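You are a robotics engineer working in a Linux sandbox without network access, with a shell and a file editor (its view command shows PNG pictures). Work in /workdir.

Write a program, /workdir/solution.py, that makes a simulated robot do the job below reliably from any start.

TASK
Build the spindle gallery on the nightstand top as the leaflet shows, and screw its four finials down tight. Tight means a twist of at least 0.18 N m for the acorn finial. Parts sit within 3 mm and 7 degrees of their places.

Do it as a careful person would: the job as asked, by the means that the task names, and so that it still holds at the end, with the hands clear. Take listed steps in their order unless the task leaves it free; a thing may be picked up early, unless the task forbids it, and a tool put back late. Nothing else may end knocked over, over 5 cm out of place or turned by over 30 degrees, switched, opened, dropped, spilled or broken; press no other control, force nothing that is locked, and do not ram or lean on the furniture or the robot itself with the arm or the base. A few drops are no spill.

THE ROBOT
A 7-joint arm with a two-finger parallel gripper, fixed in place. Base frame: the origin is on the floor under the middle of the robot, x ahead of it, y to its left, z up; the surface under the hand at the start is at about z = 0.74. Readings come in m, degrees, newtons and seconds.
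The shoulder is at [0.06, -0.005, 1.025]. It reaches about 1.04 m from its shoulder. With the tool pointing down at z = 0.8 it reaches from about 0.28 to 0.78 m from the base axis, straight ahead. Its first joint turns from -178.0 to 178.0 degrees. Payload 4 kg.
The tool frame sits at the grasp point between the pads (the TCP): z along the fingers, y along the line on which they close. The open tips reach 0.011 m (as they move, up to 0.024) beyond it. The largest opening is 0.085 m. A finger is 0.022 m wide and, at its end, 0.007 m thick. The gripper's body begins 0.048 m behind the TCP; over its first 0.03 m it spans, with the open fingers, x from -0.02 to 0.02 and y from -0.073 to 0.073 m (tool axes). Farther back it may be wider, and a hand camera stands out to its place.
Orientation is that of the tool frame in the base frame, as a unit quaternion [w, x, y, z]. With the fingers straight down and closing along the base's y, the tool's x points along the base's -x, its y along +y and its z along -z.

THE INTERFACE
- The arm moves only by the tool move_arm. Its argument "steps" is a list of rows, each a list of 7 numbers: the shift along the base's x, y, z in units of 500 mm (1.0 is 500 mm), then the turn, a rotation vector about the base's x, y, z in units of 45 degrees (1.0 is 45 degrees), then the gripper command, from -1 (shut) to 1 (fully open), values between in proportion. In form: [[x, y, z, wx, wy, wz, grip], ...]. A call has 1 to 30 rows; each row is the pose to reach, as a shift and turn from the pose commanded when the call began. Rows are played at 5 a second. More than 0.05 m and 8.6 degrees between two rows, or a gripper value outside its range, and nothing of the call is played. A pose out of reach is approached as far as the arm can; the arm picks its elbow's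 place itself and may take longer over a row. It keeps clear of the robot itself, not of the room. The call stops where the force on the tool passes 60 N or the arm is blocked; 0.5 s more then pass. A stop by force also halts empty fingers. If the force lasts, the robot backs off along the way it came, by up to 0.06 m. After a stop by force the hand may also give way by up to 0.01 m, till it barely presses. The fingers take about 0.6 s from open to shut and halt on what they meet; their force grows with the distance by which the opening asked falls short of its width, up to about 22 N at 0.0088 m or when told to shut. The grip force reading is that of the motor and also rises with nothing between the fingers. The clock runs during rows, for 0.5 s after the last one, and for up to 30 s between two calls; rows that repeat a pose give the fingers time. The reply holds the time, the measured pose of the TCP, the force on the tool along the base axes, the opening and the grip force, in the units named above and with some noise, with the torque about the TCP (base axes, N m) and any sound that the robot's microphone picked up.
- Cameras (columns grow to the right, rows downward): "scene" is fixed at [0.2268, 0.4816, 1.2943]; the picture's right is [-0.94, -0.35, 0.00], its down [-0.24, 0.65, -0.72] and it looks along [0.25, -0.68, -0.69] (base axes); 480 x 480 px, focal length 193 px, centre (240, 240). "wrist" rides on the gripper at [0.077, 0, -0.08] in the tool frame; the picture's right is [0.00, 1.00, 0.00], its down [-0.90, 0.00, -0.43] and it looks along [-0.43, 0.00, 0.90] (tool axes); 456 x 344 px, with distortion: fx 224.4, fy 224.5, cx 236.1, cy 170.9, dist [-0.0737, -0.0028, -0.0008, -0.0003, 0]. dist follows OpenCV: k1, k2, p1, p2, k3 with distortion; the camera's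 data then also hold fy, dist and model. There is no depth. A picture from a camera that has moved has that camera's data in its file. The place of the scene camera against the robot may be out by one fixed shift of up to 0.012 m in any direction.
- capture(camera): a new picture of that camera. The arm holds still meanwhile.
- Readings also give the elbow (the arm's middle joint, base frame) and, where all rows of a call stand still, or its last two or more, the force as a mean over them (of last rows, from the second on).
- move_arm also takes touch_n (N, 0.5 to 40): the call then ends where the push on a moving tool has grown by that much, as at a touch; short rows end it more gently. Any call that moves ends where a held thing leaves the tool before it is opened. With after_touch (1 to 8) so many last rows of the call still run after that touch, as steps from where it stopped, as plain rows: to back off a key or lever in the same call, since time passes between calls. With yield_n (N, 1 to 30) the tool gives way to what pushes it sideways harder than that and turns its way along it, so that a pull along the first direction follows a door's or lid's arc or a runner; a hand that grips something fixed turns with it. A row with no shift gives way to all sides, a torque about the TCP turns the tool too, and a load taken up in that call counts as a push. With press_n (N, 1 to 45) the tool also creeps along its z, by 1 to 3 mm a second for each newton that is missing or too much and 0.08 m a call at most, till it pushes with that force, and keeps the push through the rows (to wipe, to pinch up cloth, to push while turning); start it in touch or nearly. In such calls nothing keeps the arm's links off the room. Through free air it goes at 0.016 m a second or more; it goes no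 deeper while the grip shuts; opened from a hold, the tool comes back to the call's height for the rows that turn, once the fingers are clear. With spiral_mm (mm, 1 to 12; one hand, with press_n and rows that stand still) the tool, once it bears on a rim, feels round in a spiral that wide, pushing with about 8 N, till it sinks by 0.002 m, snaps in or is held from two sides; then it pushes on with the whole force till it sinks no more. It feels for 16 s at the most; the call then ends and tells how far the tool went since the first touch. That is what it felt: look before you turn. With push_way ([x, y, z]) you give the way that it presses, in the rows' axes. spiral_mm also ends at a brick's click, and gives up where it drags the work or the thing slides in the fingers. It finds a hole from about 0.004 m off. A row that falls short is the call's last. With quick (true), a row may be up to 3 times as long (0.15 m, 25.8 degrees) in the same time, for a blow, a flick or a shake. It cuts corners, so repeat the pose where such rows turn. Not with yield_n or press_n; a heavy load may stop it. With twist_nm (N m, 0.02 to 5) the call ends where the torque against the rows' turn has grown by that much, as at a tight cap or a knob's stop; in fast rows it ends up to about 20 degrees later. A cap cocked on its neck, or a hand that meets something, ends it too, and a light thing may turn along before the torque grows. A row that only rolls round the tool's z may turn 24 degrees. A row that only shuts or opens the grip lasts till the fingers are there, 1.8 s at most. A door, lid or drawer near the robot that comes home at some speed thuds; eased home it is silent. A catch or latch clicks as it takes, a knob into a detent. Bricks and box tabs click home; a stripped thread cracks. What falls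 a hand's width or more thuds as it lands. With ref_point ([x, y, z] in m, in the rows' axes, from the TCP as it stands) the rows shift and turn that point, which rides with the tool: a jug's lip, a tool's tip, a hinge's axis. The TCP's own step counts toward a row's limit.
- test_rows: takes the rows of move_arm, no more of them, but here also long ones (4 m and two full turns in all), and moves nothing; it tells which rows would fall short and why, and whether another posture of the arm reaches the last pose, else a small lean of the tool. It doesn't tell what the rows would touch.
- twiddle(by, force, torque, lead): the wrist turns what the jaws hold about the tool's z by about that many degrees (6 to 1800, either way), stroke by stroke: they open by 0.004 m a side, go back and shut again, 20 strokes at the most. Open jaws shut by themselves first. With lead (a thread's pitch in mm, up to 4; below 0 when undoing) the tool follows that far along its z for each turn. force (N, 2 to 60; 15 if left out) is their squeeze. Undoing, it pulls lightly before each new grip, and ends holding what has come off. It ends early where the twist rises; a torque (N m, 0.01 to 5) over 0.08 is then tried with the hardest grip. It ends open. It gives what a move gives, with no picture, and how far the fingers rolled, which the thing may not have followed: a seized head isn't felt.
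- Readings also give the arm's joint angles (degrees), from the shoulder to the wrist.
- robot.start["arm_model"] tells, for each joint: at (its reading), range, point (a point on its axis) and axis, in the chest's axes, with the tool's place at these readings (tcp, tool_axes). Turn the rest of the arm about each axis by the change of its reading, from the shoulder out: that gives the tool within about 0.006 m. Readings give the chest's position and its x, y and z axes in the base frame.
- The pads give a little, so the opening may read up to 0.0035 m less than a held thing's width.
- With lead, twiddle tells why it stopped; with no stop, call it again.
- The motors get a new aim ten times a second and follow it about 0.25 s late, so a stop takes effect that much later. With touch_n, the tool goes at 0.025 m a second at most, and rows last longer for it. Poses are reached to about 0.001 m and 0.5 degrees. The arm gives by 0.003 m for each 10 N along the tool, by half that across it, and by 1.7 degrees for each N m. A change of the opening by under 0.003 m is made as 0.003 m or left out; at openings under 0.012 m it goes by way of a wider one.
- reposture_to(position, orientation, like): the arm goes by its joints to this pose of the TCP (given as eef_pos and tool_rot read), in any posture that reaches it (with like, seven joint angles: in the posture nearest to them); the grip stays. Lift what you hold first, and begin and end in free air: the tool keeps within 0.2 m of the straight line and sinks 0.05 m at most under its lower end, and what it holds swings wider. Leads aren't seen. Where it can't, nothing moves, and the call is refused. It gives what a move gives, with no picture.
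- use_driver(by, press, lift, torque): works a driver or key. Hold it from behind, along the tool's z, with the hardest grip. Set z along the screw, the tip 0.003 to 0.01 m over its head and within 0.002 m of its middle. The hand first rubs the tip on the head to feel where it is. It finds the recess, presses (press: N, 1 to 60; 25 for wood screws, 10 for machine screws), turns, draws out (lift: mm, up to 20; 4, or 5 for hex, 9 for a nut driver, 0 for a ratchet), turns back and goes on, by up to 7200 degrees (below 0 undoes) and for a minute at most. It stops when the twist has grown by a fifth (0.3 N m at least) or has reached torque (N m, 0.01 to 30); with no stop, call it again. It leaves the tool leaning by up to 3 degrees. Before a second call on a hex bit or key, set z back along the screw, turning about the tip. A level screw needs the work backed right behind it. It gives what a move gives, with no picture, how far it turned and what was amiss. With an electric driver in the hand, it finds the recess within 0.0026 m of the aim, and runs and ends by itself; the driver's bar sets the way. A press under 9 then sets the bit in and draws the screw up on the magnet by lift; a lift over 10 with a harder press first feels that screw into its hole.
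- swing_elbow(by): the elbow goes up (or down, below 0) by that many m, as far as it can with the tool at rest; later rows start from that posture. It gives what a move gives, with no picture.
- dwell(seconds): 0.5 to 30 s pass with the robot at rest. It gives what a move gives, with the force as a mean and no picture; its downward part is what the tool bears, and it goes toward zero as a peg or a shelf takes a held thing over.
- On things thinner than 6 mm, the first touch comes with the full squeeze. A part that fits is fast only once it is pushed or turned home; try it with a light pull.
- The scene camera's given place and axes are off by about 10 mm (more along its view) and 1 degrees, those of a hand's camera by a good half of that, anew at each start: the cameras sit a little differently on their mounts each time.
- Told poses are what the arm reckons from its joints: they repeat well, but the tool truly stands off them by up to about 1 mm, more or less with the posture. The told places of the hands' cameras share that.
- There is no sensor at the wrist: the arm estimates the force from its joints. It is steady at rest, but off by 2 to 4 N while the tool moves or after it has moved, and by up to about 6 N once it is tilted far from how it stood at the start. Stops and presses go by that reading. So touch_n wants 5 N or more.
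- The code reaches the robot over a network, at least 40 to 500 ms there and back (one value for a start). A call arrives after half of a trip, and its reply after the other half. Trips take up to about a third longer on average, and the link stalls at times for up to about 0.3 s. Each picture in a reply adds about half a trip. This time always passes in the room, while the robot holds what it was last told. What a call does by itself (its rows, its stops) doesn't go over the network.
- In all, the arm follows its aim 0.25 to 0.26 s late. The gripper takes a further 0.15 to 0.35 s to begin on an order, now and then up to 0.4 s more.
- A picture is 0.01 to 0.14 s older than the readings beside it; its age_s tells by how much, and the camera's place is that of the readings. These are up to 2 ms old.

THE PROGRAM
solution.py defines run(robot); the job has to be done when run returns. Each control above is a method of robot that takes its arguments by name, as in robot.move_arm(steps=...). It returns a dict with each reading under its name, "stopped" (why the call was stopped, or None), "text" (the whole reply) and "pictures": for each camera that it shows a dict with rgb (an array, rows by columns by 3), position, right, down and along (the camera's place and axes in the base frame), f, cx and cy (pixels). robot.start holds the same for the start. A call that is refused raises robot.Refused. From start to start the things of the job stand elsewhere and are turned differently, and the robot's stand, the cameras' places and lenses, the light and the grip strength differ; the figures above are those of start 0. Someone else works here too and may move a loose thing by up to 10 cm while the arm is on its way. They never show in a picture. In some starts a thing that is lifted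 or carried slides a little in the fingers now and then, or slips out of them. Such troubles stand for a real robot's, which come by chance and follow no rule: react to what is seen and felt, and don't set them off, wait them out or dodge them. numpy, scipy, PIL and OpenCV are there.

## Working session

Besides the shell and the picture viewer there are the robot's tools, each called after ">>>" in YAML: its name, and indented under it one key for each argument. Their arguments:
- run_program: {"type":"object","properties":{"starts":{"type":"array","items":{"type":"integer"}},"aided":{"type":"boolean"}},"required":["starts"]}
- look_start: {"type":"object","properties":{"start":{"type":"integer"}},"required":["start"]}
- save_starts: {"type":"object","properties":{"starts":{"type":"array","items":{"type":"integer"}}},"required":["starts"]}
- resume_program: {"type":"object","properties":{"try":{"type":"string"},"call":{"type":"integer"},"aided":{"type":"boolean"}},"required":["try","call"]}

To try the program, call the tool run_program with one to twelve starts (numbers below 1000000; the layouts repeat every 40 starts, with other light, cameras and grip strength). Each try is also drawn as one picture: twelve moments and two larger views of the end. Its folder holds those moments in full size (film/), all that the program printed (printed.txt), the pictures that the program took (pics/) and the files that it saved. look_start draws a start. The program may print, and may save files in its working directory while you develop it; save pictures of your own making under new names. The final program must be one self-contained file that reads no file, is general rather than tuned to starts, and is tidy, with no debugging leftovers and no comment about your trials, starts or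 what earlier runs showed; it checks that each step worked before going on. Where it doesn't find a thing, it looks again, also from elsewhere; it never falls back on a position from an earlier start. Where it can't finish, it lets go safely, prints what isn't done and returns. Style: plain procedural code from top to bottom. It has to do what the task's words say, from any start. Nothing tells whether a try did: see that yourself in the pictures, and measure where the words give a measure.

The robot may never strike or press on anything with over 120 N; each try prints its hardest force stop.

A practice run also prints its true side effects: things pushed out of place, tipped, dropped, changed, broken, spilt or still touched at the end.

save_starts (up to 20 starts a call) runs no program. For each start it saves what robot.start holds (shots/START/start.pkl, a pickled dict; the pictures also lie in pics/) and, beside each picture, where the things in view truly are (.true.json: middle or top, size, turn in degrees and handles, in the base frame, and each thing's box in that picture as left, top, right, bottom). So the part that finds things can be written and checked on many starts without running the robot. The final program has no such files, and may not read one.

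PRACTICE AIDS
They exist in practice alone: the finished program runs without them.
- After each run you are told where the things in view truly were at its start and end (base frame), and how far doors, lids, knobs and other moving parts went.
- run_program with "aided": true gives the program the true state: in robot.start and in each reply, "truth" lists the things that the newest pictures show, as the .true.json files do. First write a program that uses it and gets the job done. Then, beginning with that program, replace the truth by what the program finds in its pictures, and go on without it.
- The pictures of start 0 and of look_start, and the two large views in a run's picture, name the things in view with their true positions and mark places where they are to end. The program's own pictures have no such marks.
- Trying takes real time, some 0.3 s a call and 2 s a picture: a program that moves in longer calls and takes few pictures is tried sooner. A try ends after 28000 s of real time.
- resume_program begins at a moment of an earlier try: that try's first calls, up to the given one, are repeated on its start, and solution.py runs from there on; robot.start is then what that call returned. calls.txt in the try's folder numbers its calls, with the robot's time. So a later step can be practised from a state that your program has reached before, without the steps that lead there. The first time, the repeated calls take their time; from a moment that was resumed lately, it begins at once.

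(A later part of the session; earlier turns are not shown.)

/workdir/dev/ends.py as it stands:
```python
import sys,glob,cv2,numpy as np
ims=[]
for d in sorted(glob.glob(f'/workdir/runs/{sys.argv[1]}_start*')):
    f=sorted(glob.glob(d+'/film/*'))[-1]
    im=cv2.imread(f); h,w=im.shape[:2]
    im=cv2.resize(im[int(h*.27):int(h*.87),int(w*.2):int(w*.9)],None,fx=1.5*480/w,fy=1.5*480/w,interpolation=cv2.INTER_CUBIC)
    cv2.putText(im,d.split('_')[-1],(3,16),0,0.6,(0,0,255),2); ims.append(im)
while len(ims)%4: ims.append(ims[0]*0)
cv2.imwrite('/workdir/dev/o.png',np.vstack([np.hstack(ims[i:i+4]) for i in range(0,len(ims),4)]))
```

>>> run_program:
  starts: [81,82,83,84,85,86,87,88,89,90,91,145]

```text
start 81: the program ran to its end; ended at 1881 s after 618 calls; force stops 0; side effects: none; picture: runs/067_start81/film.png
truly, at the start (base frame, m): nightstand top middle [0.302, 0.55, 0.787], turned -40.0 degrees; corner post middle [0.456, 0.225, 0.765], turned -20.0 degrees; corner post middle [0.35, 0.26, 0.765], turned 54.0 degrees; corner post middle [0.486, 0.289, 0.765], turned 31.0 degrees; corner post middle [0.592, 0.185, 0.765], turned -163.0 degrees; turned spindle middle [0.017, 0.682, 0.783], turned -45.0 degrees; turned spindle middle [0.049, 0.651, 0.783], turned -45.0 degrees; turned spindle middle [0.081, 0.619, 0.783], turned -45.0 degrees; turned spindle middle [0.049, 0.714, 0.783], turned -45.0 degrees; turned spindle middle [0.081, 0.682, 0.783], turned -45.0 degrees; turned spindle middle [0.113, 0.651, 0.783], turned -45.0 degrees; turned spindle middle [0.081, 0.746, 0.783], turned -45.0 degrees; turned spindle middle [0.113, 0.714, 0.783], turned -45.0 degrees; turned spindle middle [0.145, 0.682, 0.783], turned -45.0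 degrees; long rail middle [0.233, 0.407, 0.748], turned -41.0 degrees; short rail middle [0.561, 0.413, 0.748], turned -155.0 degrees
truly, at the end (base frame, m): nightstand top middle [0.309, 0.539, 0.787], turned -39.0 degrees; corner post middle [0.249, 0.681, 0.783], turned 99.0 degrees; corner post middle [0.158, 0.569, 0.783], turned 175.0 degrees; turned spindle middle [0.424, 0.538, 0.783], turned -38.0 degrees; turned spindle middle [0.319, 0.624, 0.783], turned -49.0 degrees; turned spindle middle [0.284, 0.652, 0.783], turned -29.0 degrees; turned spindle middle [0.189, 0.606, 0.783], turned -58.0 degrees; turned spindle middle [0.389, 0.567, 0.783], turned -40.0 degrees; turned spindle middle [0.354, 0.595, 0.783], turned -40.0 degrees; turned spindle middle [0.219, 0.643, 0.783], turned -50.0 degrees; long rail middle [0.354, 0.595, 0.816], turned -39.0 degrees; short rail middle [0.204, 0.625, 0.816], turned 51.0 degrees; short rail middle [0.414, 0.454, 0.816], turned 51.0 degrees; acorn finial middle [0.459, 0.51, 0.839], turned 18.0 degrees; acorn finial middle [0.249, 0.68, 0.839], turned 174.0 degrees; acorn finial middle [0.159, 0.569, 0.839], turned -29.0 degrees
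20 built; 0 troubles; [c618 p90] END 1881.2 cpu 41.4

start 82: the program ran to its end; ended at 2113 s after 643 calls; force stops 0; side effects: none; picture: runs/067_start82/film.png
truly, at the start (base frame, m): nightstand top middle [0.554, 0.22, 0.787], turned -93.0 degrees; corner post middle [0.536, -0.158, 0.765], turned -36.0 degrees; corner post middle [0.615, -0.175, 0.765], turned 22.0 degrees; corner post middle [0.683, 0.113, 0.765], turned -140.0 degrees; corner post middle [0.473, -0.082, 0.765], turned 88.0 degrees; turned spindle middle [0.445, 0.52, 0.783], turned -90.0 degrees; turned spindle middle [0.445, 0.475, 0.783], turned -90.0 degrees; turned spindle middle [0.445, 0.43, 0.783], turned -90.0 degrees; turned spindle middle [0.49, 0.52, 0.783], turned -90.0 degrees; turned spindle middle [0.49, 0.475, 0.783], turned -90.0 degrees; turned spindle middle [0.49, 0.43, 0.783], turned -90.0 degrees; turned spindle middle [0.535, 0.52, 0.783], turned -90.0 degrees; turned spindle middle [0.535, 0.475, 0.783], turned -90.0 degrees; turned spindle middle [0.535, 0.43, 0.783], turned -90.0 degrees; long rail middle [0.403, 0.192, 0.748], turned -96.0 degrees; short rail middle [0.487, -0.255, 0.748], turned 94.0 degrees
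truly, at the end (base frame, m): nightstand top middle [0.554, 0.22, 0.787], turned -93.0 degrees; corner post middle [0.62, 0.082, 0.783], turned -70.0 degrees; corner post middle [0.488, 0.358, 0.783], turned 164.0 degrees; corner post middle [0.476, 0.087, 0.783], turned 109.0 degrees; corner post middle [0.632, 0.351, 0.783], turned 141.0 degrees; turned spindle middle [0.584, 0.353, 0.783], turned -102.0 degrees; turned spindle middle [0.626, 0.217, 0.783], turned -102.0 degrees; turned spindle middle [0.63, 0.306, 0.783], turned -92.0 degrees; turned spindle middle [0.628, 0.261, 0.783], turned -104.0 degrees; turned spindle middle [0.524, 0.086, 0.783], turned -132.0 degrees; turned spindle middle [0.536, 0.356, 0.783], turned -95.0 degrees; long rail middle [0.626, 0.217, 0.816], turned -93.0 degrees; short rail middle [0.56, 0.355, 0.816], turned -3.0 degrees; short rail middle [0.548, 0.085, 0.816], turned -2.0 degrees; acorn finial middle [0.488, 0.358, 0.839], turned 139.0 degrees; acorn finial middle [0.632, 0.351, 0.839], turned 137.0 degrees
20 built; 0 troubles; [c643 p84] END 2112.9 cpu 40.7

start 83: the program ran to its end; ended at 2096 s after 661 calls; force stops 0; side effects: none; picture: runs/067_start83/film.png
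truly, at the start (base frame, m): nightstand top middle [0.295, 0.553, 0.787], turned -42.0 degrees; corner post middle [0.422, 0.262, 0.765], turned 44.0 degrees; corner post middle [0.594, 0.457, 0.765], turned 145.0 degrees; corner post middle [0.511, 0.186, 0.765], turned 25.0 degrees; corner post middle [0.385, 0.313, 0.765], turned -179.0 degrees; turned spindle middle [0.017, 0.682, 0.783], turned -45.0 degrees; turned spindle middle [0.049, 0.651, 0.783], turned -45.0 degrees; turned spindle middle [0.081, 0.619, 0.783], turned -45.0 degrees; turned spindle middle [0.049, 0.714, 0.783], turned -45.0 degrees; turned spindle middle [0.081, 0.682, 0.783], turned -45.0 degrees; turned spindle middle [0.113, 0.651, 0.783], turned -45.0 degrees; turned spindle middle [0.081, 0.746, 0.783], turned -45.0 degrees; turned spindle middle [0.113, 0.714, 0.783], turned -45.0 degrees; turned spindle middle [0.145, 0.682, 0.783], turned -45.0 degrees; long rail middle [0.22, 0.433, 0.748], turned -45.0 degrees; short rail middle [0.498, 0.568, 0.748], turned 118.0 degrees
truly, at the end (base frame, m): nightstand top middle [0.291, 0.54, 0.787], turned -38.0 degrees; corner post middle [0.228, 0.679, 0.783], turned 100.0 degrees; corner post middle [0.14, 0.564, 0.783], turned -177.0 degrees; turned spindle middle [0.407, 0.542, 0.783], turned -37.0 degrees; turned spindle middle [0.299, 0.624, 0.783], turned -47.0 degrees; turned spindle middle [0.264, 0.652, 0.783], turned -28.0 degrees; turned spindle middle [0.17, 0.603, 0.783], turned -57.0 degrees; turned spindle middle [0.371, 0.569, 0.783], turned -40.0 degrees; turned spindle middle [0.335, 0.597, 0.783], turned -39.0 degrees; turned spindle middle [0.199, 0.641, 0.783], turned -49.0 degrees; long rail middle [0.335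, 0.597, 0.816], turned -38.0 degrees; short rail middle [0.399, 0.457, 0.816], turned 53.0 degrees; short rail middle [0.184, 0.622, 0.816], turned 52.0 degrees; acorn finial middle [0.228, 0.679, 0.839], turned 126.0 degrees; acorn finial middle [0.14, 0.565, 0.839], turned 35.0 degrees; acorn finial middle [0.354, 0.4, 0.839], turned 9.0 degrees
Trouble: a post slipped out of the fingers.
Trouble: a post is not in its place.
20 built; 2 troubles; [c661 p105] END 2095.9 cpu 54.4

start 84: the program ran to its end; ended at 2878 s after 1042 calls; force stops 0; side effects: none; picture: runs/067_start84/film.png
truly, at the start (base frame, m): nightstand top middle [0.302, 0.498, 0.787], turned -48.0 degrees; corner post middle [0.585, 0.425, 0.765], turned 7.0 degrees; corner post middle [0.612, 0.062, 0.765], turned -151.0 degrees; corner post middle [0.48, 0.503, 0.765], turned -69.0 degrees; corner post middle [0.513, 0.245, 0.765], turned 129.0 degrees; turned spindle middle [-0.018, 0.647, 0.783], turned -45.0 degrees; turned spindle middle [0.014, 0.615, 0.783], turned -45.0 degrees; turned spindle middle [0.046, 0.583, 0.783], turned -45.0 degrees; turned spindle middle [0.014, 0.679, 0.783], turned -45.0 degrees; turned spindle middle [0.046, 0.647, 0.783], turned -45.0 degrees; turned spindle middle [0.078, 0.615, 0.783], turned -45.0 degrees; turned spindle middle [0.046, 0.711, 0.783], turned -45.0 degrees; turned spindle middle [0.078, 0.679, 0.783], turned -45.0 degrees; turned spindle middle [0.109, 0.647, 0.783], turned -45.0 degrees; long rail middle [0.168, 0.403, 0.748], turned 132.0 degrees; short rail middle [0.623, 0.163, 0.748], turned -150.0 degrees
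truly, at the end (base frame, m): nightstand top middle [0.302, 0.497, 0.787], turned -48.0 degrees; corner post middle [0.159, 0.551, 0.783], turned 53.0 degrees; corner post middle [0.266, 0.646, 0.783], turned -167.0 degrees; turned spindle middle [0.231, 0.614, 0.783], turned -67.0 degrees; turned spindle middle [0.356, 0.545, 0.783], turned -56.0 degrees; turned spindle middle [0.296, 0.613, 0.783], turned -48.0 degrees; turned spindle middle [0.386, 0.512, 0.783], turned -58.0 degrees; turned spindle middle [0.326, 0.579, 0.783], turned -49.0 degrees; turned spindle middle [0.195, 0.582, 0.783], turned -49.0 degrees; turned spindle middle [0.416, 0.478, 0.783], turned -39.0 degrees; long rail middle [0.356, 0.546, 0.816], turned 132.0 degrees; short rail middle [0.213, 0.598, 0.816], turned 42.0 degrees; short rail middle [0.392, 0.397, 0.816], turned 42.0 degrees; acorn finial middle [0.159, 0.55, 0.839], turned -39.0 degrees; acorn finial middle [0.267, 0.646, 0.839], turned 169.0 degrees; acorn finial middle [0.446, 0.444, 0.839], turned 139.0 degrees
Trouble: a short rail slipped out of the fingers.
Trouble: a short rail slipped out of the fingers.
20 built; 3 troubles; [c1042 p144] END 2877.4 cpu 106.1

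start 85: the program ran to its end; ended at 2151 s after 738 calls; force stops 0; side effects: none; picture: runs/067_start85/film.png
truly, at the start (base frame, m): nightstand top middle [0.429, 0.506, 0.787], turned -40.0 degrees; corner post middle [0.467, 0.244, 0.765], turned 173.0 degrees; corner post middle [0.873, 0.336, 0.765], turned 161.0 degrees; corner post middle [0.674, 0.421, 0.765], turned 134.0 degrees; corner post middle [0.616, 0.177, 0.765], turned 109.0 degrees; turned spindle middle [0.123, 0.647, 0.783], turned -45.0 degrees; turned spindle middle [0.155, 0.615, 0.783], turned -45.0 degrees; turned spindle middle [0.187, 0.583, 0.783], turned -45.0 degrees; turned spindle middle [0.155, 0.679, 0.783], turned -45.0 degrees; turned spindle middle [0.187, 0.647, 0.783], turned -45.0 degrees; turned spindle middle [0.219, 0.615, 0.783], turned -45.0 degrees; turned spindle middle [0.187, 0.711, 0.783], turned -45.0 degrees; turned spindle middle [0.219, 0.679, 0.783], turned -45.0 degrees; turned spindle middle [0.251, 0.647, 0.783], turned -45.0 degrees; long rail middle [0.32, 0.403, 0.748], turned 132.0 degrees; short rail middle [0.58, 0.355, 0.748], turned 41.0 degrees
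truly, at the end (base frame, m): nightstand top middle [0.438, 0.486, 0.787], turned -40.0 degrees; corner post middle [0.38, 0.628, 0.783], turned -124.0 degrees; corner post middle [0.496, 0.344, 0.783], turned 20.0 degrees; corner post middle [0.288, 0.517, 0.783], turned -85.0 degrees; corner post middle [0.588, 0.456, 0.783], turned 95.0 degrees; turned spindle middle [0.519, 0.513, 0.783], turned -119.0 degrees; turned spindle middle [0.45, 0.57, 0.783], turned -40.0 degrees; turned spindle middle [0.415, 0.599, 0.783], turned -29.0 degrees; turned spindle middle [0.319, 0.554, 0.783], turned -60.0 degrees; turned spindle middle [0.554, 0.484, 0.783], turned -130.0 degrees; turned spindle middle [0.484, 0.542, 0.783], turned -50.0 degrees; turned spindle middle [0.527, 0.382, 0.783], turned -80.0 degrees; turned spindle middle [0.557, 0.419, 0.783], turned -91.0 degrees; turned spindle middle [0.35, 0.591, 0.783], turned -61.0 degrees; long rail middle [0.485, 0.542, 0.816], turned 140.0 degrees; short rail middle [0.543, 0.4, 0.816], turned 51.0 degrees
Trouble: the nightstand top does not show where it was.
Trouble: the nightstand top does not show where it was.
20 built; 4 troubles; [c738 p125] END 2150.8 cpu 53.6

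start 86: the program ran to its end; ended at 2252 s after 682 calls; force stops 0; side effects: none; picture: runs/067_start86/film.png
truly, at the start (base frame, m): nightstand top middle [0.433, 0.54, 0.787], turned 145.0 degrees; corner post middle [0.58, 0.109, 0.765], turned 27.0 degrees; corner post middle [0.478, 0.257, 0.765], turned -107.0 degrees; corner post middle [0.76, 0.349, 0.765], turned 109.0 degrees; corner post middle [0.534, 0.17, 0.765], turned -30.0 degrees; turned spindle middle [0.123, 0.647, 0.783], turned -45.0 degrees; turned spindle middle [0.155, 0.615, 0.783], turned -45.0 degrees; turned spindle middle [0.187, 0.583, 0.783], turned -45.0 degrees; turned spindle middle [0.155, 0.679, 0.783], turned -45.0 degrees; turned spindle middle [0.187, 0.647, 0.783], turned -45.0 degrees; turned spindle middle [0.219, 0.615, 0.783], turned -45.0 degrees; turned spindle middle [0.187, 0.711, 0.783], turned -45.0 degrees; turned spindle middle [0.219, 0.679, 0.783], turned -45.0 degrees; turned spindle middle [0.251, 0.647, 0.783], turned -45.0 degrees; long rail middle [0.255, 0.447, 0.748], turned -45.0 degrees; short rail middle [0.615, 0.398, 0.748], turned 58.0 degrees
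truly, at the end (base frame, m): nightstand top middle [0.415, 0.502, 0.787], turned 144.0 degrees; corner post middle [0.567, 0.48, 0.783], turned 14.0 degrees; corner post middle [0.482, 0.364, 0.783], turned 130.0 degrees; corner post middle [0.264, 0.524, 0.783], turned 131.0 degrees; turned spindle middle [0.539, 0.442, 0.783], turned -87.0 degrees; turned spindle middle [0.51, 0.403, 0.783], turned -87.0 degrees; long rail middle [0.373, 0.444, 0.816], turned -36.0 degrees; short rail middle [0.525, 0.422, 0.816], turned -126.0 degrees; short rail middle [0.307, 0.582, 0.816], turned -126.0 degrees; acorn finial middle [0.567, 0.48, 0.839], turned 97.0 degrees; acorn finial middle [0.349, 0.64, 0.839], turned 5.0 degrees; acorn finial middle [0.264, 0.524, 0.839], turned 172.0 degrees; acorn finial middle [0.482, 0.364, 0.839], turned 138.0 degrees
20 built; 0 troubles; [c682 p114] END 2252.3 cpu 48.5

start 87: the program ran to its end; ended at 3099 s after 1002 calls; force stops 0; side effects: none; picture: runs/067_start87/film.png
truly, at the start (base frame, m): nightstand top middle [0.477, 0.173, 0.787], turned -90.0 degrees; corner post middle [0.543, -0.129, 0.765], turned -107.0 degrees; corner post middle [0.622, -0.3, 0.765], turned -60.0 degrees; corner post middle [0.487, -0.209, 0.765], turned 131.0 degrees; corner post middle [0.346, -0.257, 0.765], turned 105.0 degrees; turned spindle middle [0.395, 0.47, 0.783], turned -90.0 degrees; turned spindle middle [0.395, 0.425, 0.783], turned -90.0 degrees; turned spindle middle [0.395, 0.38, 0.783], turned -90.0 degrees; turned spindle middle [0.44, 0.47, 0.783], turned -90.0 degrees; turned spindle middle [0.44, 0.425, 0.783], turned -90.0 degrees; turned spindle middle [0.44, 0.38, 0.783],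 turned -90.0 degrees; turned spindle middle [0.485, 0.47, 0.783], turned -90.0 degrees; turned spindle middle [0.485, 0.425, 0.783], turned -90.0 degrees; turned spindle middle [0.485, 0.38, 0.783], turned -90.0 degrees; long rail middle [0.334, 0.219, 0.748], turned -87.0 degrees; short rail middle [0.516, -0.059, 0.748], turned -1.0 degrees
truly, at the end (base frame, m): nightstand top middle [0.477, 0.173, 0.787], turned -90.0 degrees; corner post middle [0.405, 0.309, 0.783], turned 36.0 degrees; corner post middle [0.404, 0.038, 0.783], turned -177.0 degrees; corner post middle [0.55, 0.308, 0.783], turned -175.0 degrees; turned spindle middle [0.502, 0.308, 0.783], turned -107.0 degrees; turned spindle middle [0.454, 0.309, 0.783], turned -100.0 degrees; long rail middle [0.549, 0.173, 0.816], turned 90.0 degrees; short rail middle [0.476, 0.038, 0.816], turned 0.0 degrees; short rail middle [0.478, 0.309, 0.816], turned 0.0 degrees; acorn finial middle [0.406, 0.309, 0.839], turned -64.0 degrees; acorn finial middle [0.55, 0.308, 0.839], turned 66.0 degrees; acorn finial middle [0.404, 0.039, 0.839], turned 147.0 degrees; acorn finial middle [0.548, 0.038, 0.839], turned 77.0 degrees; leaflet middle [0.831, 0.111, 0.873], turned -76.0 degrees
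Trouble: a spindle slipped out of the fingers.
Trouble: the grip missed a spindle.
Trouble: a spindle slipped out of the fingers.
20 built; 3 troubles; [c1002 p161] END 3098.8 cpu 93.2

start 88: the program ran to its end; ended at 3065 s after 1043 calls; force stops 0; side effects: none; picture: runs/067_start88/film.png
truly, at the start (base frame, m): nightstand top middle [0.602, 0.136, 0.787], turned 86.0 degrees; corner post middle [0.537, -0.131, 0.765], turned 125.0 degrees; corner post middle [0.532, -0.367, 0.765], turned -38.0 degrees; corner post middle [0.457, -0.141, 0.765], turned -12.0 degrees; corner post middle [0.611, -0.193, 0.765], turned -42.0 degrees; turned spindle middle [0.495, 0.47, 0.783], turned -90.0 degrees; turned spindle middle [0.495, 0.425, 0.783], turned -90.0 degrees; turned spindle middle [0.495, 0.38, 0.783], turned -90.0 degrees; turned spindle middle [0.54, 0.47, 0.783], turned -90.0 degrees; turned spindle middle [0.54, 0.425, 0.783], turned -90.0 degrees; turned spindle middle [0.54, 0.38, 0.783], turned -90.0 degrees; turned spindle middle [0.585, 0.47, 0.783], turned -90.0 degrees; turned spindle middle [0.585, 0.425, 0.783], turned -90.0 degrees; turned spindle middle [0.585, 0.38, 0.783], turned -90.0 degrees; long rail middle [0.45, 0.039, 0.748], turned -87.0 degrees; short rail middle [0.727, -0.187, 0.748], turned 158.0 degrees
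truly, at the end (base frame, m): nightstand top middle [0.602, 0.135, 0.787], turned 86.0 degrees; corner post middle [0.54, 0.276, 0.783], turned 111.0 degrees; corner post middle [0.684, 0.265, 0.783], turned 35.0 degrees; corner post middle [0.521, 0.006, 0.783], turned -147.0 degrees; corner post middle [0.665, -0.004, 0.783], turned -73.0 degrees; turned spindle middle [0.617, -0.001, 0.783], turned -136.0 degrees; turned spindle middle [0.636, 0.269, 0.783], turned -105.0 degrees; turned spindle middle [0.588, 0.272, 0.783], turned -105.0 degrees; turned spindle middle [0.569, 0.003, 0.783], turned -135.0 degrees; long rail middle [0.531, 0.141, 0.816], turned -94.0 degrees; short rail middle [0.612, 0.27, 0.816], turned 176.0 degrees; short rail middle [0.593, 0.0, 0.816], turned 176.0 degrees; acorn finial middle [0.54, 0.275, 0.839], turned 114.0 degrees; acorn finial middle [0.664, -0.004, 0.839], turned -135.0 degrees; acorn finial middle [0.683, 0.265, 0.839], turned 108.0 degrees; acorn finial middle [0.521, 0.006, 0.839], turned 164.0 degrees
Trouble: a post does not go on.
Trouble: a post is not in its place.
Trouble: a spindle slipped out of the fingers.
Trouble: a spindle is not in its place.
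20 built; 5 troubles; [c1043 p130] END 3064.5 cpu 65.8

start 89: the program ran to its end; ended at 2014 s after 625 calls; force stops 0; side effects: none; picture: runs/067_start89/film.png
truly, at the start (base frame, m): nightstand top middle [0.479, 0.21, 0.787], turned -97.0 degrees; corner post middle [0.403, -0.321, 0.765], turned -31.0 degrees; corner post middle [0.355, -0.186, 0.765], turned 169.0 degrees; corner post middle [0.501, 0.015, 0.765], turned 99.0 degrees; corner post middle [0.372, -0.143, 0.765], turned 171.0 degrees; turned spindle middle [0.345, 0.52, 0.783], turned -90.0 degrees; turned spindle middle [0.345, 0.475, 0.783], turned -90.0 degrees; turned spindle middle [0.345, 0.43, 0.783], turned -90.0 degrees; turned spindle middle [0.39, 0.52, 0.783], turned -90.0 degrees; turned spindle middle [0.39, 0.475, 0.783], turned -90.0 degrees; turned spindle middle [0.39, 0.43, 0.783], turned -90.0 degrees; turned spindle middle [0.435, 0.52, 0.783], turned -90.0 degrees; turned spindle middle [0.435, 0.475, 0.783], turned -90.0 degrees; turned spindle middle [0.435, 0.43, 0.783], turned -90.0 degrees; long rail middle [0.303, 0.242, 0.748], turned 101.0 degrees; short rail middle [0.353, 0.0, 0.748], turned -4.0 degrees
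truly, at the end (base frame, m): nightstand top middle [0.477, 0.208, 0.787], turned -97.0 degrees; corner post middle [0.389, 0.083, 0.783], turned -123.0 degrees; corner post middle [0.423, 0.351, 0.783], turned -146.0 degrees; corner post middle [0.566, 0.333, 0.783], turned -90.0 degrees; turned spindle middle [0.519, 0.339, 0.783], turned -107.0 degrees; turned spindle middle [0.484, 0.071, 0.783], turned -127.0 degrees; turned spindle middle [0.471, 0.345, 0.783], turned -97.0 degrees; long rail middle [0.549, 0.199, 0.816], turned 83.0 degrees; short rail middle [0.495, 0.342, 0.816], turned -7.0 degrees; short rail middle [0.46, 0.074, 0.816], turned -7.0 degrees; acorn finial middle [0.389, 0.083, 0.839], turned 115.0 degrees; acorn finial middle [0.532, 0.065, 0.839], turned -125.0 degrees; acorn finial middle [0.566, 0.333, 0.839], turned -28.0 degrees; acorn finial middle [0.423, 0.351, 0.839], turned 133.0 degrees; leaflet middle [0.751, 0.291, 0.873], turned -90.0 degrees
20 built; 0 troubles; [c625 p79] END 2014.0 cpu 38.7

start 90: the program ran to its end; ended at 2018 s after 660 calls; force stops 0; side effects: none; picture: runs/067_start90/film.png
truly, at the start (base frame, m): nightstand top middle [0.484, 0.146, 0.787], turned -91.0 degrees; corner post middle [0.449, -0.039, 0.765], turned 164.0 degrees; corner post middle [0.321, 0.099, 0.765], turned -43.0 degrees; corner post middle [0.603, -0.165, 0.765], turned 18.0 degrees; corner post middle [0.389, -0.046, 0.765], turned -141.0 degrees; turned spindle middle [0.395, 0.47, 0.783], turned -90.0 degrees; turned spindle middle [0.395, 0.425, 0.783], turned -90.0 degrees; turned spindle middle [0.395, 0.38, 0.783], turned -90.0 degrees; turned spindle middle [0.44, 0.47, 0.783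], turned -90.0 degrees; turned spindle middle [0.44, 0.425, 0.783], turned -90.0 degrees; turned spindle middle [0.44, 0.38, 0.783], turned -90.0 degrees; turned spindle middle [0.485, 0.47, 0.783], turned -90.0 degrees; turned spindle middle [0.485, 0.425, 0.783], turned -90.0 degrees; turned spindle middle [0.485, 0.38, 0.783], turned -90.0 degrees; long rail middle [0.362, 0.15, 0.748], turned -90.0 degrees; short rail middle [0.511, -0.089, 0.748], turned -180.0 degrees
truly, at the end (base frame, m): nightstand top middle [0.481, 0.143, 0.787], turned -92.0 degrees; corner post middle [0.412, 0.28, 0.783], turned -4.0 degrees; corner post middle [0.405, 0.01, 0.783], turned -105.0 degrees; corner post middle [0.55, 0.007, 0.783], turned 175.0 degrees; turned spindle middle [0.509, 0.278, 0.783], turned -111.0 degrees; turned spindle middle [0.461, 0.279, 0.783], turned -92.0 degrees; long rail middle [0.553, 0.142, 0.816], turned -92.0 degrees; short rail middle [0.485, 0.279, 0.816], turned -1.0 degrees; short rail middle [0.477, 0.009, 0.816], turned -2.0 degrees; acorn finial middle [0.549, 0.006, 0.839], turned 30.0 degrees; acorn finial middle [0.405, 0.01, 0.839], turned 126.0 degrees; acorn finial middle [0.413, 0.28, 0.839], turned -13.0 degrees; acorn finial middle [0.557, 0.276, 0.839], turned -89.0 degrees; leaflet middle [0.805, 0.175, 0.873], turned -77.0 degrees
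Trouble: something is in the way at a long rail.
Trouble: something is in the way at a short rail.
20 built; 2 troubles; [c660 p102] END 2018.3 cpu 46.8

start 91: the program ran to its end; ended at 2023 s after 583 calls; force stops 0; side effects: none; picture: runs/067_start91/film.png
truly, at the start (base frame, m): nightstand top middle [0.489, 0.084, 0.787], turned -97.0 degrees; corner post middle [0.31, -0.351, 0.765], turned -148.0 degrees; corner post middle [0.599, -0.232, 0.765], turned -39.0 degrees; corner post middle [0.479, -0.424, 0.765], turned 42.0 degrees; corner post middle [0.432, -0.289, 0.765], turned 115.0 degrees; turned spindle middle [0.345, 0.42, 0.783], turned -90.0 degrees; turned spindle middle [0.345, 0.375, 0.783], turned -90.0 degrees; turned spindle middle [0.345, 0.33, 0.783], turned -90.0 degrees; turned spindle middle [0.39, 0.42, 0.783], turned -90.0 degrees; turned spindle middle [0.39, 0.375, 0.783], turned -90.0 degrees; turned spindle middle [0.39, 0.33, 0.783], turned -90.0 degrees; turned spindle middle [0.435, 0.42, 0.783], turned -90.0 degrees; turned spindle middle [0.435, 0.375, 0.783], turned -90.0 degrees; turned spindle middle [0.435, 0.33, 0.783], turned -90.0 degrees; long rail middle [0.327, 0.14, 0.748], turned -83.0 degrees; short rail middle [0.43, -0.117, 0.748], turned -4.0 degrees
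truly, at the end (base frame, m): nightstand top middle [0.489, 0.084, 0.787], turned -97.0 degrees; corner post middle [0.435, 0.228, 0.783], turned 103.0 degrees; corner post middle [0.399, -0.04, 0.783], turned -58.0 degrees; corner post middle [0.543, -0.058, 0.783], turned 89.0 degrees; turned spindle middle [0.53, 0.215, 0.783], turned -116.0 degrees; turned spindle middle [0.482, 0.221, 0.783], turned -117.0 degrees; long rail middle [0.56, 0.075, 0.816], turned -97.0 degrees; short rail middle [0.472, -0.049, 0.816], turned -7.0 degrees; short rail middle [0.506, 0.219, 0.816], turned -7.0 degrees; acorn finial middle [0.4, -0.04, 0.839], turned 173.0 degrees; acorn finial middle [0.577, 0.209, 0.839], turned 155.0 degrees; acorn finial middle [0.543, -0.059, 0.839], turned 179.0 degrees; acorn finial middle [0.435, 0.228, 0.839], turned 106.0 degrees; leaflet middle [0.768, 0.165, 0.873], turned -88.0 degrees
20 built; 0 troubles; [c583 p79] END 2022.8 cpu 38.7

start 145: the program ran to its end; ended at 2959 s after 962 calls; force stops 0; side effects: none; picture: runs/067_start145/film.png
truly, at the start (base frame, m): nightstand top middle [0.556, 0.216, 0.787], turned 95.0 degrees; corner post middle [0.6, -0.318, 0.765], turned -10.0 degrees; corner post middle [0.532, -0.044, 0.765], turned 75.0 degrees; corner post middle [0.57, -0.102, 0.765], turned -85.0 degrees; corner post middle [0.387, -0.049, 0.765], turned 170.0 degrees; turned spindle middle [0.395, 0.52, 0.783], turned -90.0 degrees; turned spindle middle [0.395, 0.475, 0.783], turned -90.0 degrees; turned spindle middle [0.395, 0.43, 0.783], turned -90.0 degrees; turned spindle middle [0.44, 0.52, 0.783], turned -90.0 degrees; turned spindle middle [0.44, 0.475, 0.783], turned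 -90.0 degrees; turned spindle middle [0.44, 0.43, 0.783], turned -90.0 degrees; turned spindle middle [0.485, 0.52, 0.783], turned -90.0 degrees; turned spindle middle [0.485, 0.475, 0.783], turned -90.0 degrees; turned spindle middle [0.485, 0.43, 0.783], turned -90.0 degrees; long rail middle [0.355, 0.235, 0.748], turned -90.0 degrees; short rail middle [0.481, 0.007, 0.748], turned 8.0 degrees
truly, at the end (base frame, m): nightstand top middle [0.555, 0.215, 0.787], turned 94.0 degrees; corner post middle [0.617, 0.355, 0.783], turned 61.0 degrees; corner post middle [0.637, 0.086, 0.783], turned -117.0 degrees; corner post middle [0.493, 0.075, 0.783], turned 42.0 degrees; turned spindle middle [0.589, 0.082, 0.783], turned -135.0 degrees; turned spindle middle [0.541, 0.079, 0.783], turned -135.0 degrees; long rail middle [0.483, 0.21, 0.816], turned -86.0 degrees; short rail middle [0.545, 0.35, 0.816], turned -176.0 degrees; short rail middle [0.565, 0.08, 0.816], turned -176.0 degrees; acorn finial middle [0.637, 0.086, 0.839], turned 164.0 degrees; acorn finial middle [0.474, 0.344, 0.839], turned -142.0 degrees; acorn finial middle [0.493, 0.075, 0.839], turned 162.0 degrees
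Trouble: a spindle slipped out of the fingers.
Trouble: a spindle is not in its place.
20 built; 2 troubles; [c962 p137] END 2958.6 cpu 67.1
```

```bash
cd /workdir; python3 dev/ends.py 067; for s in 85 88 90 84 87; do echo == $s; grep -B7 -A1 "TROUBLE" runs/067_start$s/log.txt | grep -v "leaflet" | cut -c1-200 | head -60; done
```

```text
== 85
[c115 p26] height 0.326 stopped in row 12: TOUCH (-0.6 -0.8 2.2)
[c116 p26] STEP post (0.135 -0.072) 0 241.7
[c118 p27] sight post 1 0.361 [ 1.34 -0.2 ] 0
[c124 p27] gripped post 0.0383 270 0 0.0356 0.0211 [-0.19 -0.4   0.25] [ 0.87 22.44  0.78 -1.33 35.    0.  ] 255.8
[c125 p28] in hand [-0.17  0.25 -0.12] [-19.96  -0.    39.06] [245.84 235.05]
[c129 p29] sight top 0 1000.0 [0. 0.] 0
[c131 p30] sight top 1 6.08 [-1.58 -1.04] 0.62
[c131 p30] TROUBLE in put_in the nightstand top does not show where it was
[c131 p30] TROUBLE the nightstand top does not show where it was 
[c131 p30] STEP post (0.135 -0.072) 1 265.2
[c152 p40] survey {'post': 0, 'spindle': 0, 'long rail': 0, 'short rail': 0, 'finial': 0}
[c155 p41] sight top 0 1000.0 [0. 0.] 0
[c157 p42] sight top 1 6.07 [ 0.82 -0.76] -0.141
[c157 p42] TROUBLE in put_in the nightstand top does not show where it was
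[c157 p42] TROUBLE the nightstand top does not show where it was 
[c157 p42] STEP post (0.135 -0.072) 2 308.1
== 88
[c122 p23] probe [-0.71  2.19] [ 1.05  2.16 -3.69] stopped in row 11: TOUCH (-0.4 -0.3 -1.2)
[c125 p23] probe [-1.86  1.35] [ 0.35  2.16 -3.49] stopped in row 12: TOUCH (-0.1 -1.3 -1)
[c128 p23] probe [-2.3  0. ] [-1.45  1.36 -3.49] stopped in row 12: TOUCH (0.1 0.9 1.4)
[c131 p23] probe [-1.86 -1.35] [-2.85  1.16 -3.79] stopped in row 12: TOUCH (-1.1 -0.8 -0.3)
[c135 p23] probe [-0.71 -2.19] [-2.55 -0.64 -3.49] stopped in row 12: TOUCH (0.1 -0.6 0.4)
[c141 p23] probe [ 0.71 -2.19] [-0.75 -2.14 -3.69] stopped in row 12: TOUCH (0 0.1 0.1)
[c147 p23] probe [ 1.86 -1.35] [-0.25 -2.74 -3.39] stopped in row 12: TOUCH (0.4 0.2 -0.2)
[c148 p23] TROUBLE in put_in a post does not go on
[c148 p23] TROUBLE a post does not go on 
[c148 p23] STEP post (0.135 0.072) 1 296.1
[c168 p33] survey {'post': 0, 'spindle': 0, 'long rail': 0, 'short rail': 0, 'finial': 0}
[c170 p34] sight top 1 0 [-1.19 -0.49] -0.311
[c170 p34] in hand [-3.23  0.06 -0.  ] [-4.73  0.58 45.01] [245.17 255.27]
[c177 p34] probe [0. 0.] [ 0.3   0.23 -5.01] None (1.7 -1.9 0.5)
[c180 p34] seated [ 0.1   0.83 69.79] stopped in row 8: TOUCH (1.1 0.9 -0.3)
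[c186 p34] height -8.12 None (-0.7 -1.2 0.4)
[c187 p34] TROUBLE a post is not in its place 
[c187 p34] STEP post (0.135 0.072) 2 371.1
--
[c312 p56] height -0.227 stopped in row 13: TOUCH (0.4 1.6 0.6)
[c313 p56] STEP spindle (-0.09 0.072) 0 646.1
[c315 p57] sight rack 1 0.181 [-0.17 -0.22] -0.0359
[c319 p57] gripped spindle 0.0112 40 0 0.027 0.0127 [ 0.56  0.2  -0.11] [ 0.58 41.21  0.81 -1.35 -0.    0.  ] 656.9
[c323 p58] STOP stopped in row 10: the held thing left the tool
[c323 p58] SOUND (heard: thud)
[c323 p58] LOST spindle [537.59 166.22 924.65] 0 663.4
[c323 p58] TROUBLE in put_in a spindle slipped out of the fingers
[c327 p58] height -7.83 None (2.3 0.3 -0.7)
[c331 p58] straighten 0.064 0.03 [  0.47   6.49   0.8  -55.65  -0.     0.  ] [-0.03  0.35  0.25] 0.017
[c335 p58] straighten 0.064 0.03 [ 0.47  6.49  0.8  34.35 -0.    0.  ] [-0.03 -0.25  0.15] 0.0167
[c339 p58] height -8.13 None (-1.2 1.4 -3.2)
[c340 p58] TROUBLE a spindle is not in its place 
[c340 p58] STEP spindle (-0.09 0.072) 1 709.2
== 90
[c342 p54] gripped spindle 0.0222 50 0 0.027 0.0128 [-0.29 -0.24  0.15] [ 0.63 47.84  0.81  2.14 -0.    0.  ] 676.8
[c347 p56] sight top 1 0 [0.31 0.13] -0.0269
[c351 p56] probe [0. 0.] [ 0.11 -0.25 -6.59] stopped in row 10: TOUCH (-0.8 0.9 0)
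[c356 p56] height 0.689 stopped in row 12: TOUCH (-0.4 1.6 2.2)
[c357 p56] STEP long rail (0 0.072) 0 709.1
[c359 p57] sight long rail 0.873 0.241 [-0.5  -0.69] -0.154
[c363 p57] blocked [-0.51  0.19  4.71] stopped in row 9: TOUCH (-1.1 -0.1 -0.7) {'worth': np.float64(0.003950376705792244), 'free': np.float64(0.004233505256000195), 'spin': 0, 'roll': 0, 'width': np.
[c364 p57] TROUBLE something is in the way at a long rail 
[c364 p57] STEP long rail (0 0.072) 1 721.3
--
[c410 p70] height 0.681 stopped in row 14: TOUCH (-1.2 0.8 1.6)
[c414 p70] height 0.781 stopped in row 15: TOUCH (0.1 1 1.9)
[c415 p70] STEP short rail (-0.135 0) 0 813.6
[c417 p71] sight short rail 0.934 0.247 [-0.38 -0.03] 0.111
[c417 p71] notch [  0.48 -18.57   0.85 -71.18 -12.     0.  ] [0.34 0.03] 0
[c419 p72] sight short rail 0.994 0.202 [-0.44 -0.29] -0.0729
[c421 p72] blocked [-0.3  -0.45 12.68] stopped in row 8: TOUCH (-1 0 2.4) {'worth': np.float64(0.007987490072750559), 'free': np.float64(0.019523156259376742), 'spin': 0, 'roll': 0, 'width': np.float6
[c422 p72] TROUBLE something is in the way at a short rail 
[c422 p72] STEP short rail (-0.135 0) 1 829.3
== 84
[c422 p62] sight short rail 0.885 0.264 [0.26 0.21] 0.0399
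[c422 p62] notch [  0.56  34.96   0.85 -58.28 -12.     0.  ] [0.32 0.06] 0
[c424 p63] sight short rail 1 0.187 [-0.05 -0.31] -0.148
[c434 p63] gripped short rail 0.0225 0 0 0.036 0.0221 [-0.14  0.46  0.25] [   0.53   40.69    0.77 -154.11   -0.      0.  ] 832.9
[c435 p64] in hand [-0.22  0.16  0.  ] [ 0.37 -0.   26.75] [215.63  83.47]
[c438 p64] STOP stopped in row 5: the held thing left the tool
[c438 p64] LOST short rail [450.5  361.34 924.91] 0 837.6
[c438 p64] TROUBLE in put_in a short rail slipped out of the fingers
[c438 p64] TROUBLE a short rail slipped out of the fingers 
[c438 p64] STEP short rail (-0.135 0) 1 837.6
--
[c631 p90] put down short rail None [-0.14 -0.01  0.  ] [   0.53   38.45    0.77 -157.8    -0.     -0.  ] 0.0345 stopped in row 11: TOUCH
[c635 p91] sight short rail 0.876 0.272 [0.35 0.49] 0.113
[c635 p91] underside 180 True
[c643 p91] gripped short rail 0.0362 0 0 0.036 0.0221 [-0.33 -0.19  0.28] [   0.53   38.47    0.77 -157.71   -0.     -0.  ] 1327.5
[c643 p91] draw out [-0. -0.  0.]
[c646 p91] STOP stopped in row 5: the held thing left the tool
[c646 p91] LOST short rail [473.22 328.45 849.73] 0 1331.9
[c646 p91] TROUBLE a short rail slipped out of the fingers 
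[c646 p91] STEP short rail (0.135 0) 1 1331.9
== 87
[c169 p32] probe [0. 0.] [-0.09  0.27 -6.46] stopped in row 10: TOUCH (-0.7 0.7 2.4)
[c174 p32] height 1.04 stopped in row 12: TOUCH (0.6 -0.5 1.2)
[c175 p32] STEP spindle (-0.045 0.072) 0 400.6
[c177 p33] sight rack 1 0 [-0.01 -0.08] -0.0873
[c182 p33] gripped spindle 0.0112 50 0 0.027 0.0129 [0.17 0.39 0.13] [ 0.54 45.07  0.81  4.92 -0.    0.  ] 412.6
[c185 p34] STOP stopped in row 5: the held thing left the tool
[c185 p34] LOST spindle [438.46 380.02 873.76] 0 416.3
[c185 p34] TROUBLE a spindle slipped out of the fingers 
[c185 p34] STEP spindle (-0.045 0.072) 1 416.3
--
[c223 p45] gripped spindle 0.0112 50 0 0.027 0.0129 [ 0.18 -0.16  0.22] [ 0.54 51.83  0.81 -1.85 -0.    0.  ] 501.1
[c228 p47] sight top 0.982 0 [-0.34 -0.63] -0.106
[c235 p47] probe [0. 0.] [-0.1   0.14 -6.5 ] stopped in row 10: TOUCH (0.7 -1 2.9)
[c240 p47] height 0.841 stopped in row 13: TOUCH (0.2 -0.1 2.9)
[c241 p47] STEP spindle (0 0.072) 0 538.1
[c243 p48] sight rack 0.936 0 [ 0.36 -0.33] -0.0634
[c248 p48] gripped spindle 0.0112 40 0 0.027 0 [-0.32 -0.2  -0.43] [ 0.57 41.82  0.81 -1.84 -0.    0.  ] 550.1
[c250 p48] TROUBLE the grip missed a spindle 
[c250 p48] STEP spindle (0 0.072) 1 554.0
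--
[c442 p89] height 0.829 stopped in row 12: TOUCH (0.4 -0.6 0)
[c443 p89] STEP spindle (0.135 0.024) 0 962.3
[c450 p92] inspect spindle [461.58 401.89 764.54] 16.5 0.578 lying 3
[c454 p92] ground [-0.13 -0.25 -0.39] stopped in row 10: TOUCH (1.4 0.4 2.3)
[c456 p92] gripped spindle 0.00697 180 0 0.027 0.012 [0.17 0.05 0.35] [  0.54  46.87   0.79 -30.32  20.     0.  ] 996.5
[c456 p92] draw out [0. 0. 0.]
[c457 p92] LOST spindle [425.3  391.6  791.45] 0 998.5
[c457 p92] TROUBLE a spindle slipped out of the fingers 
[c457 p92] STEP spindle (0.135 0.024) 1 998.5
```

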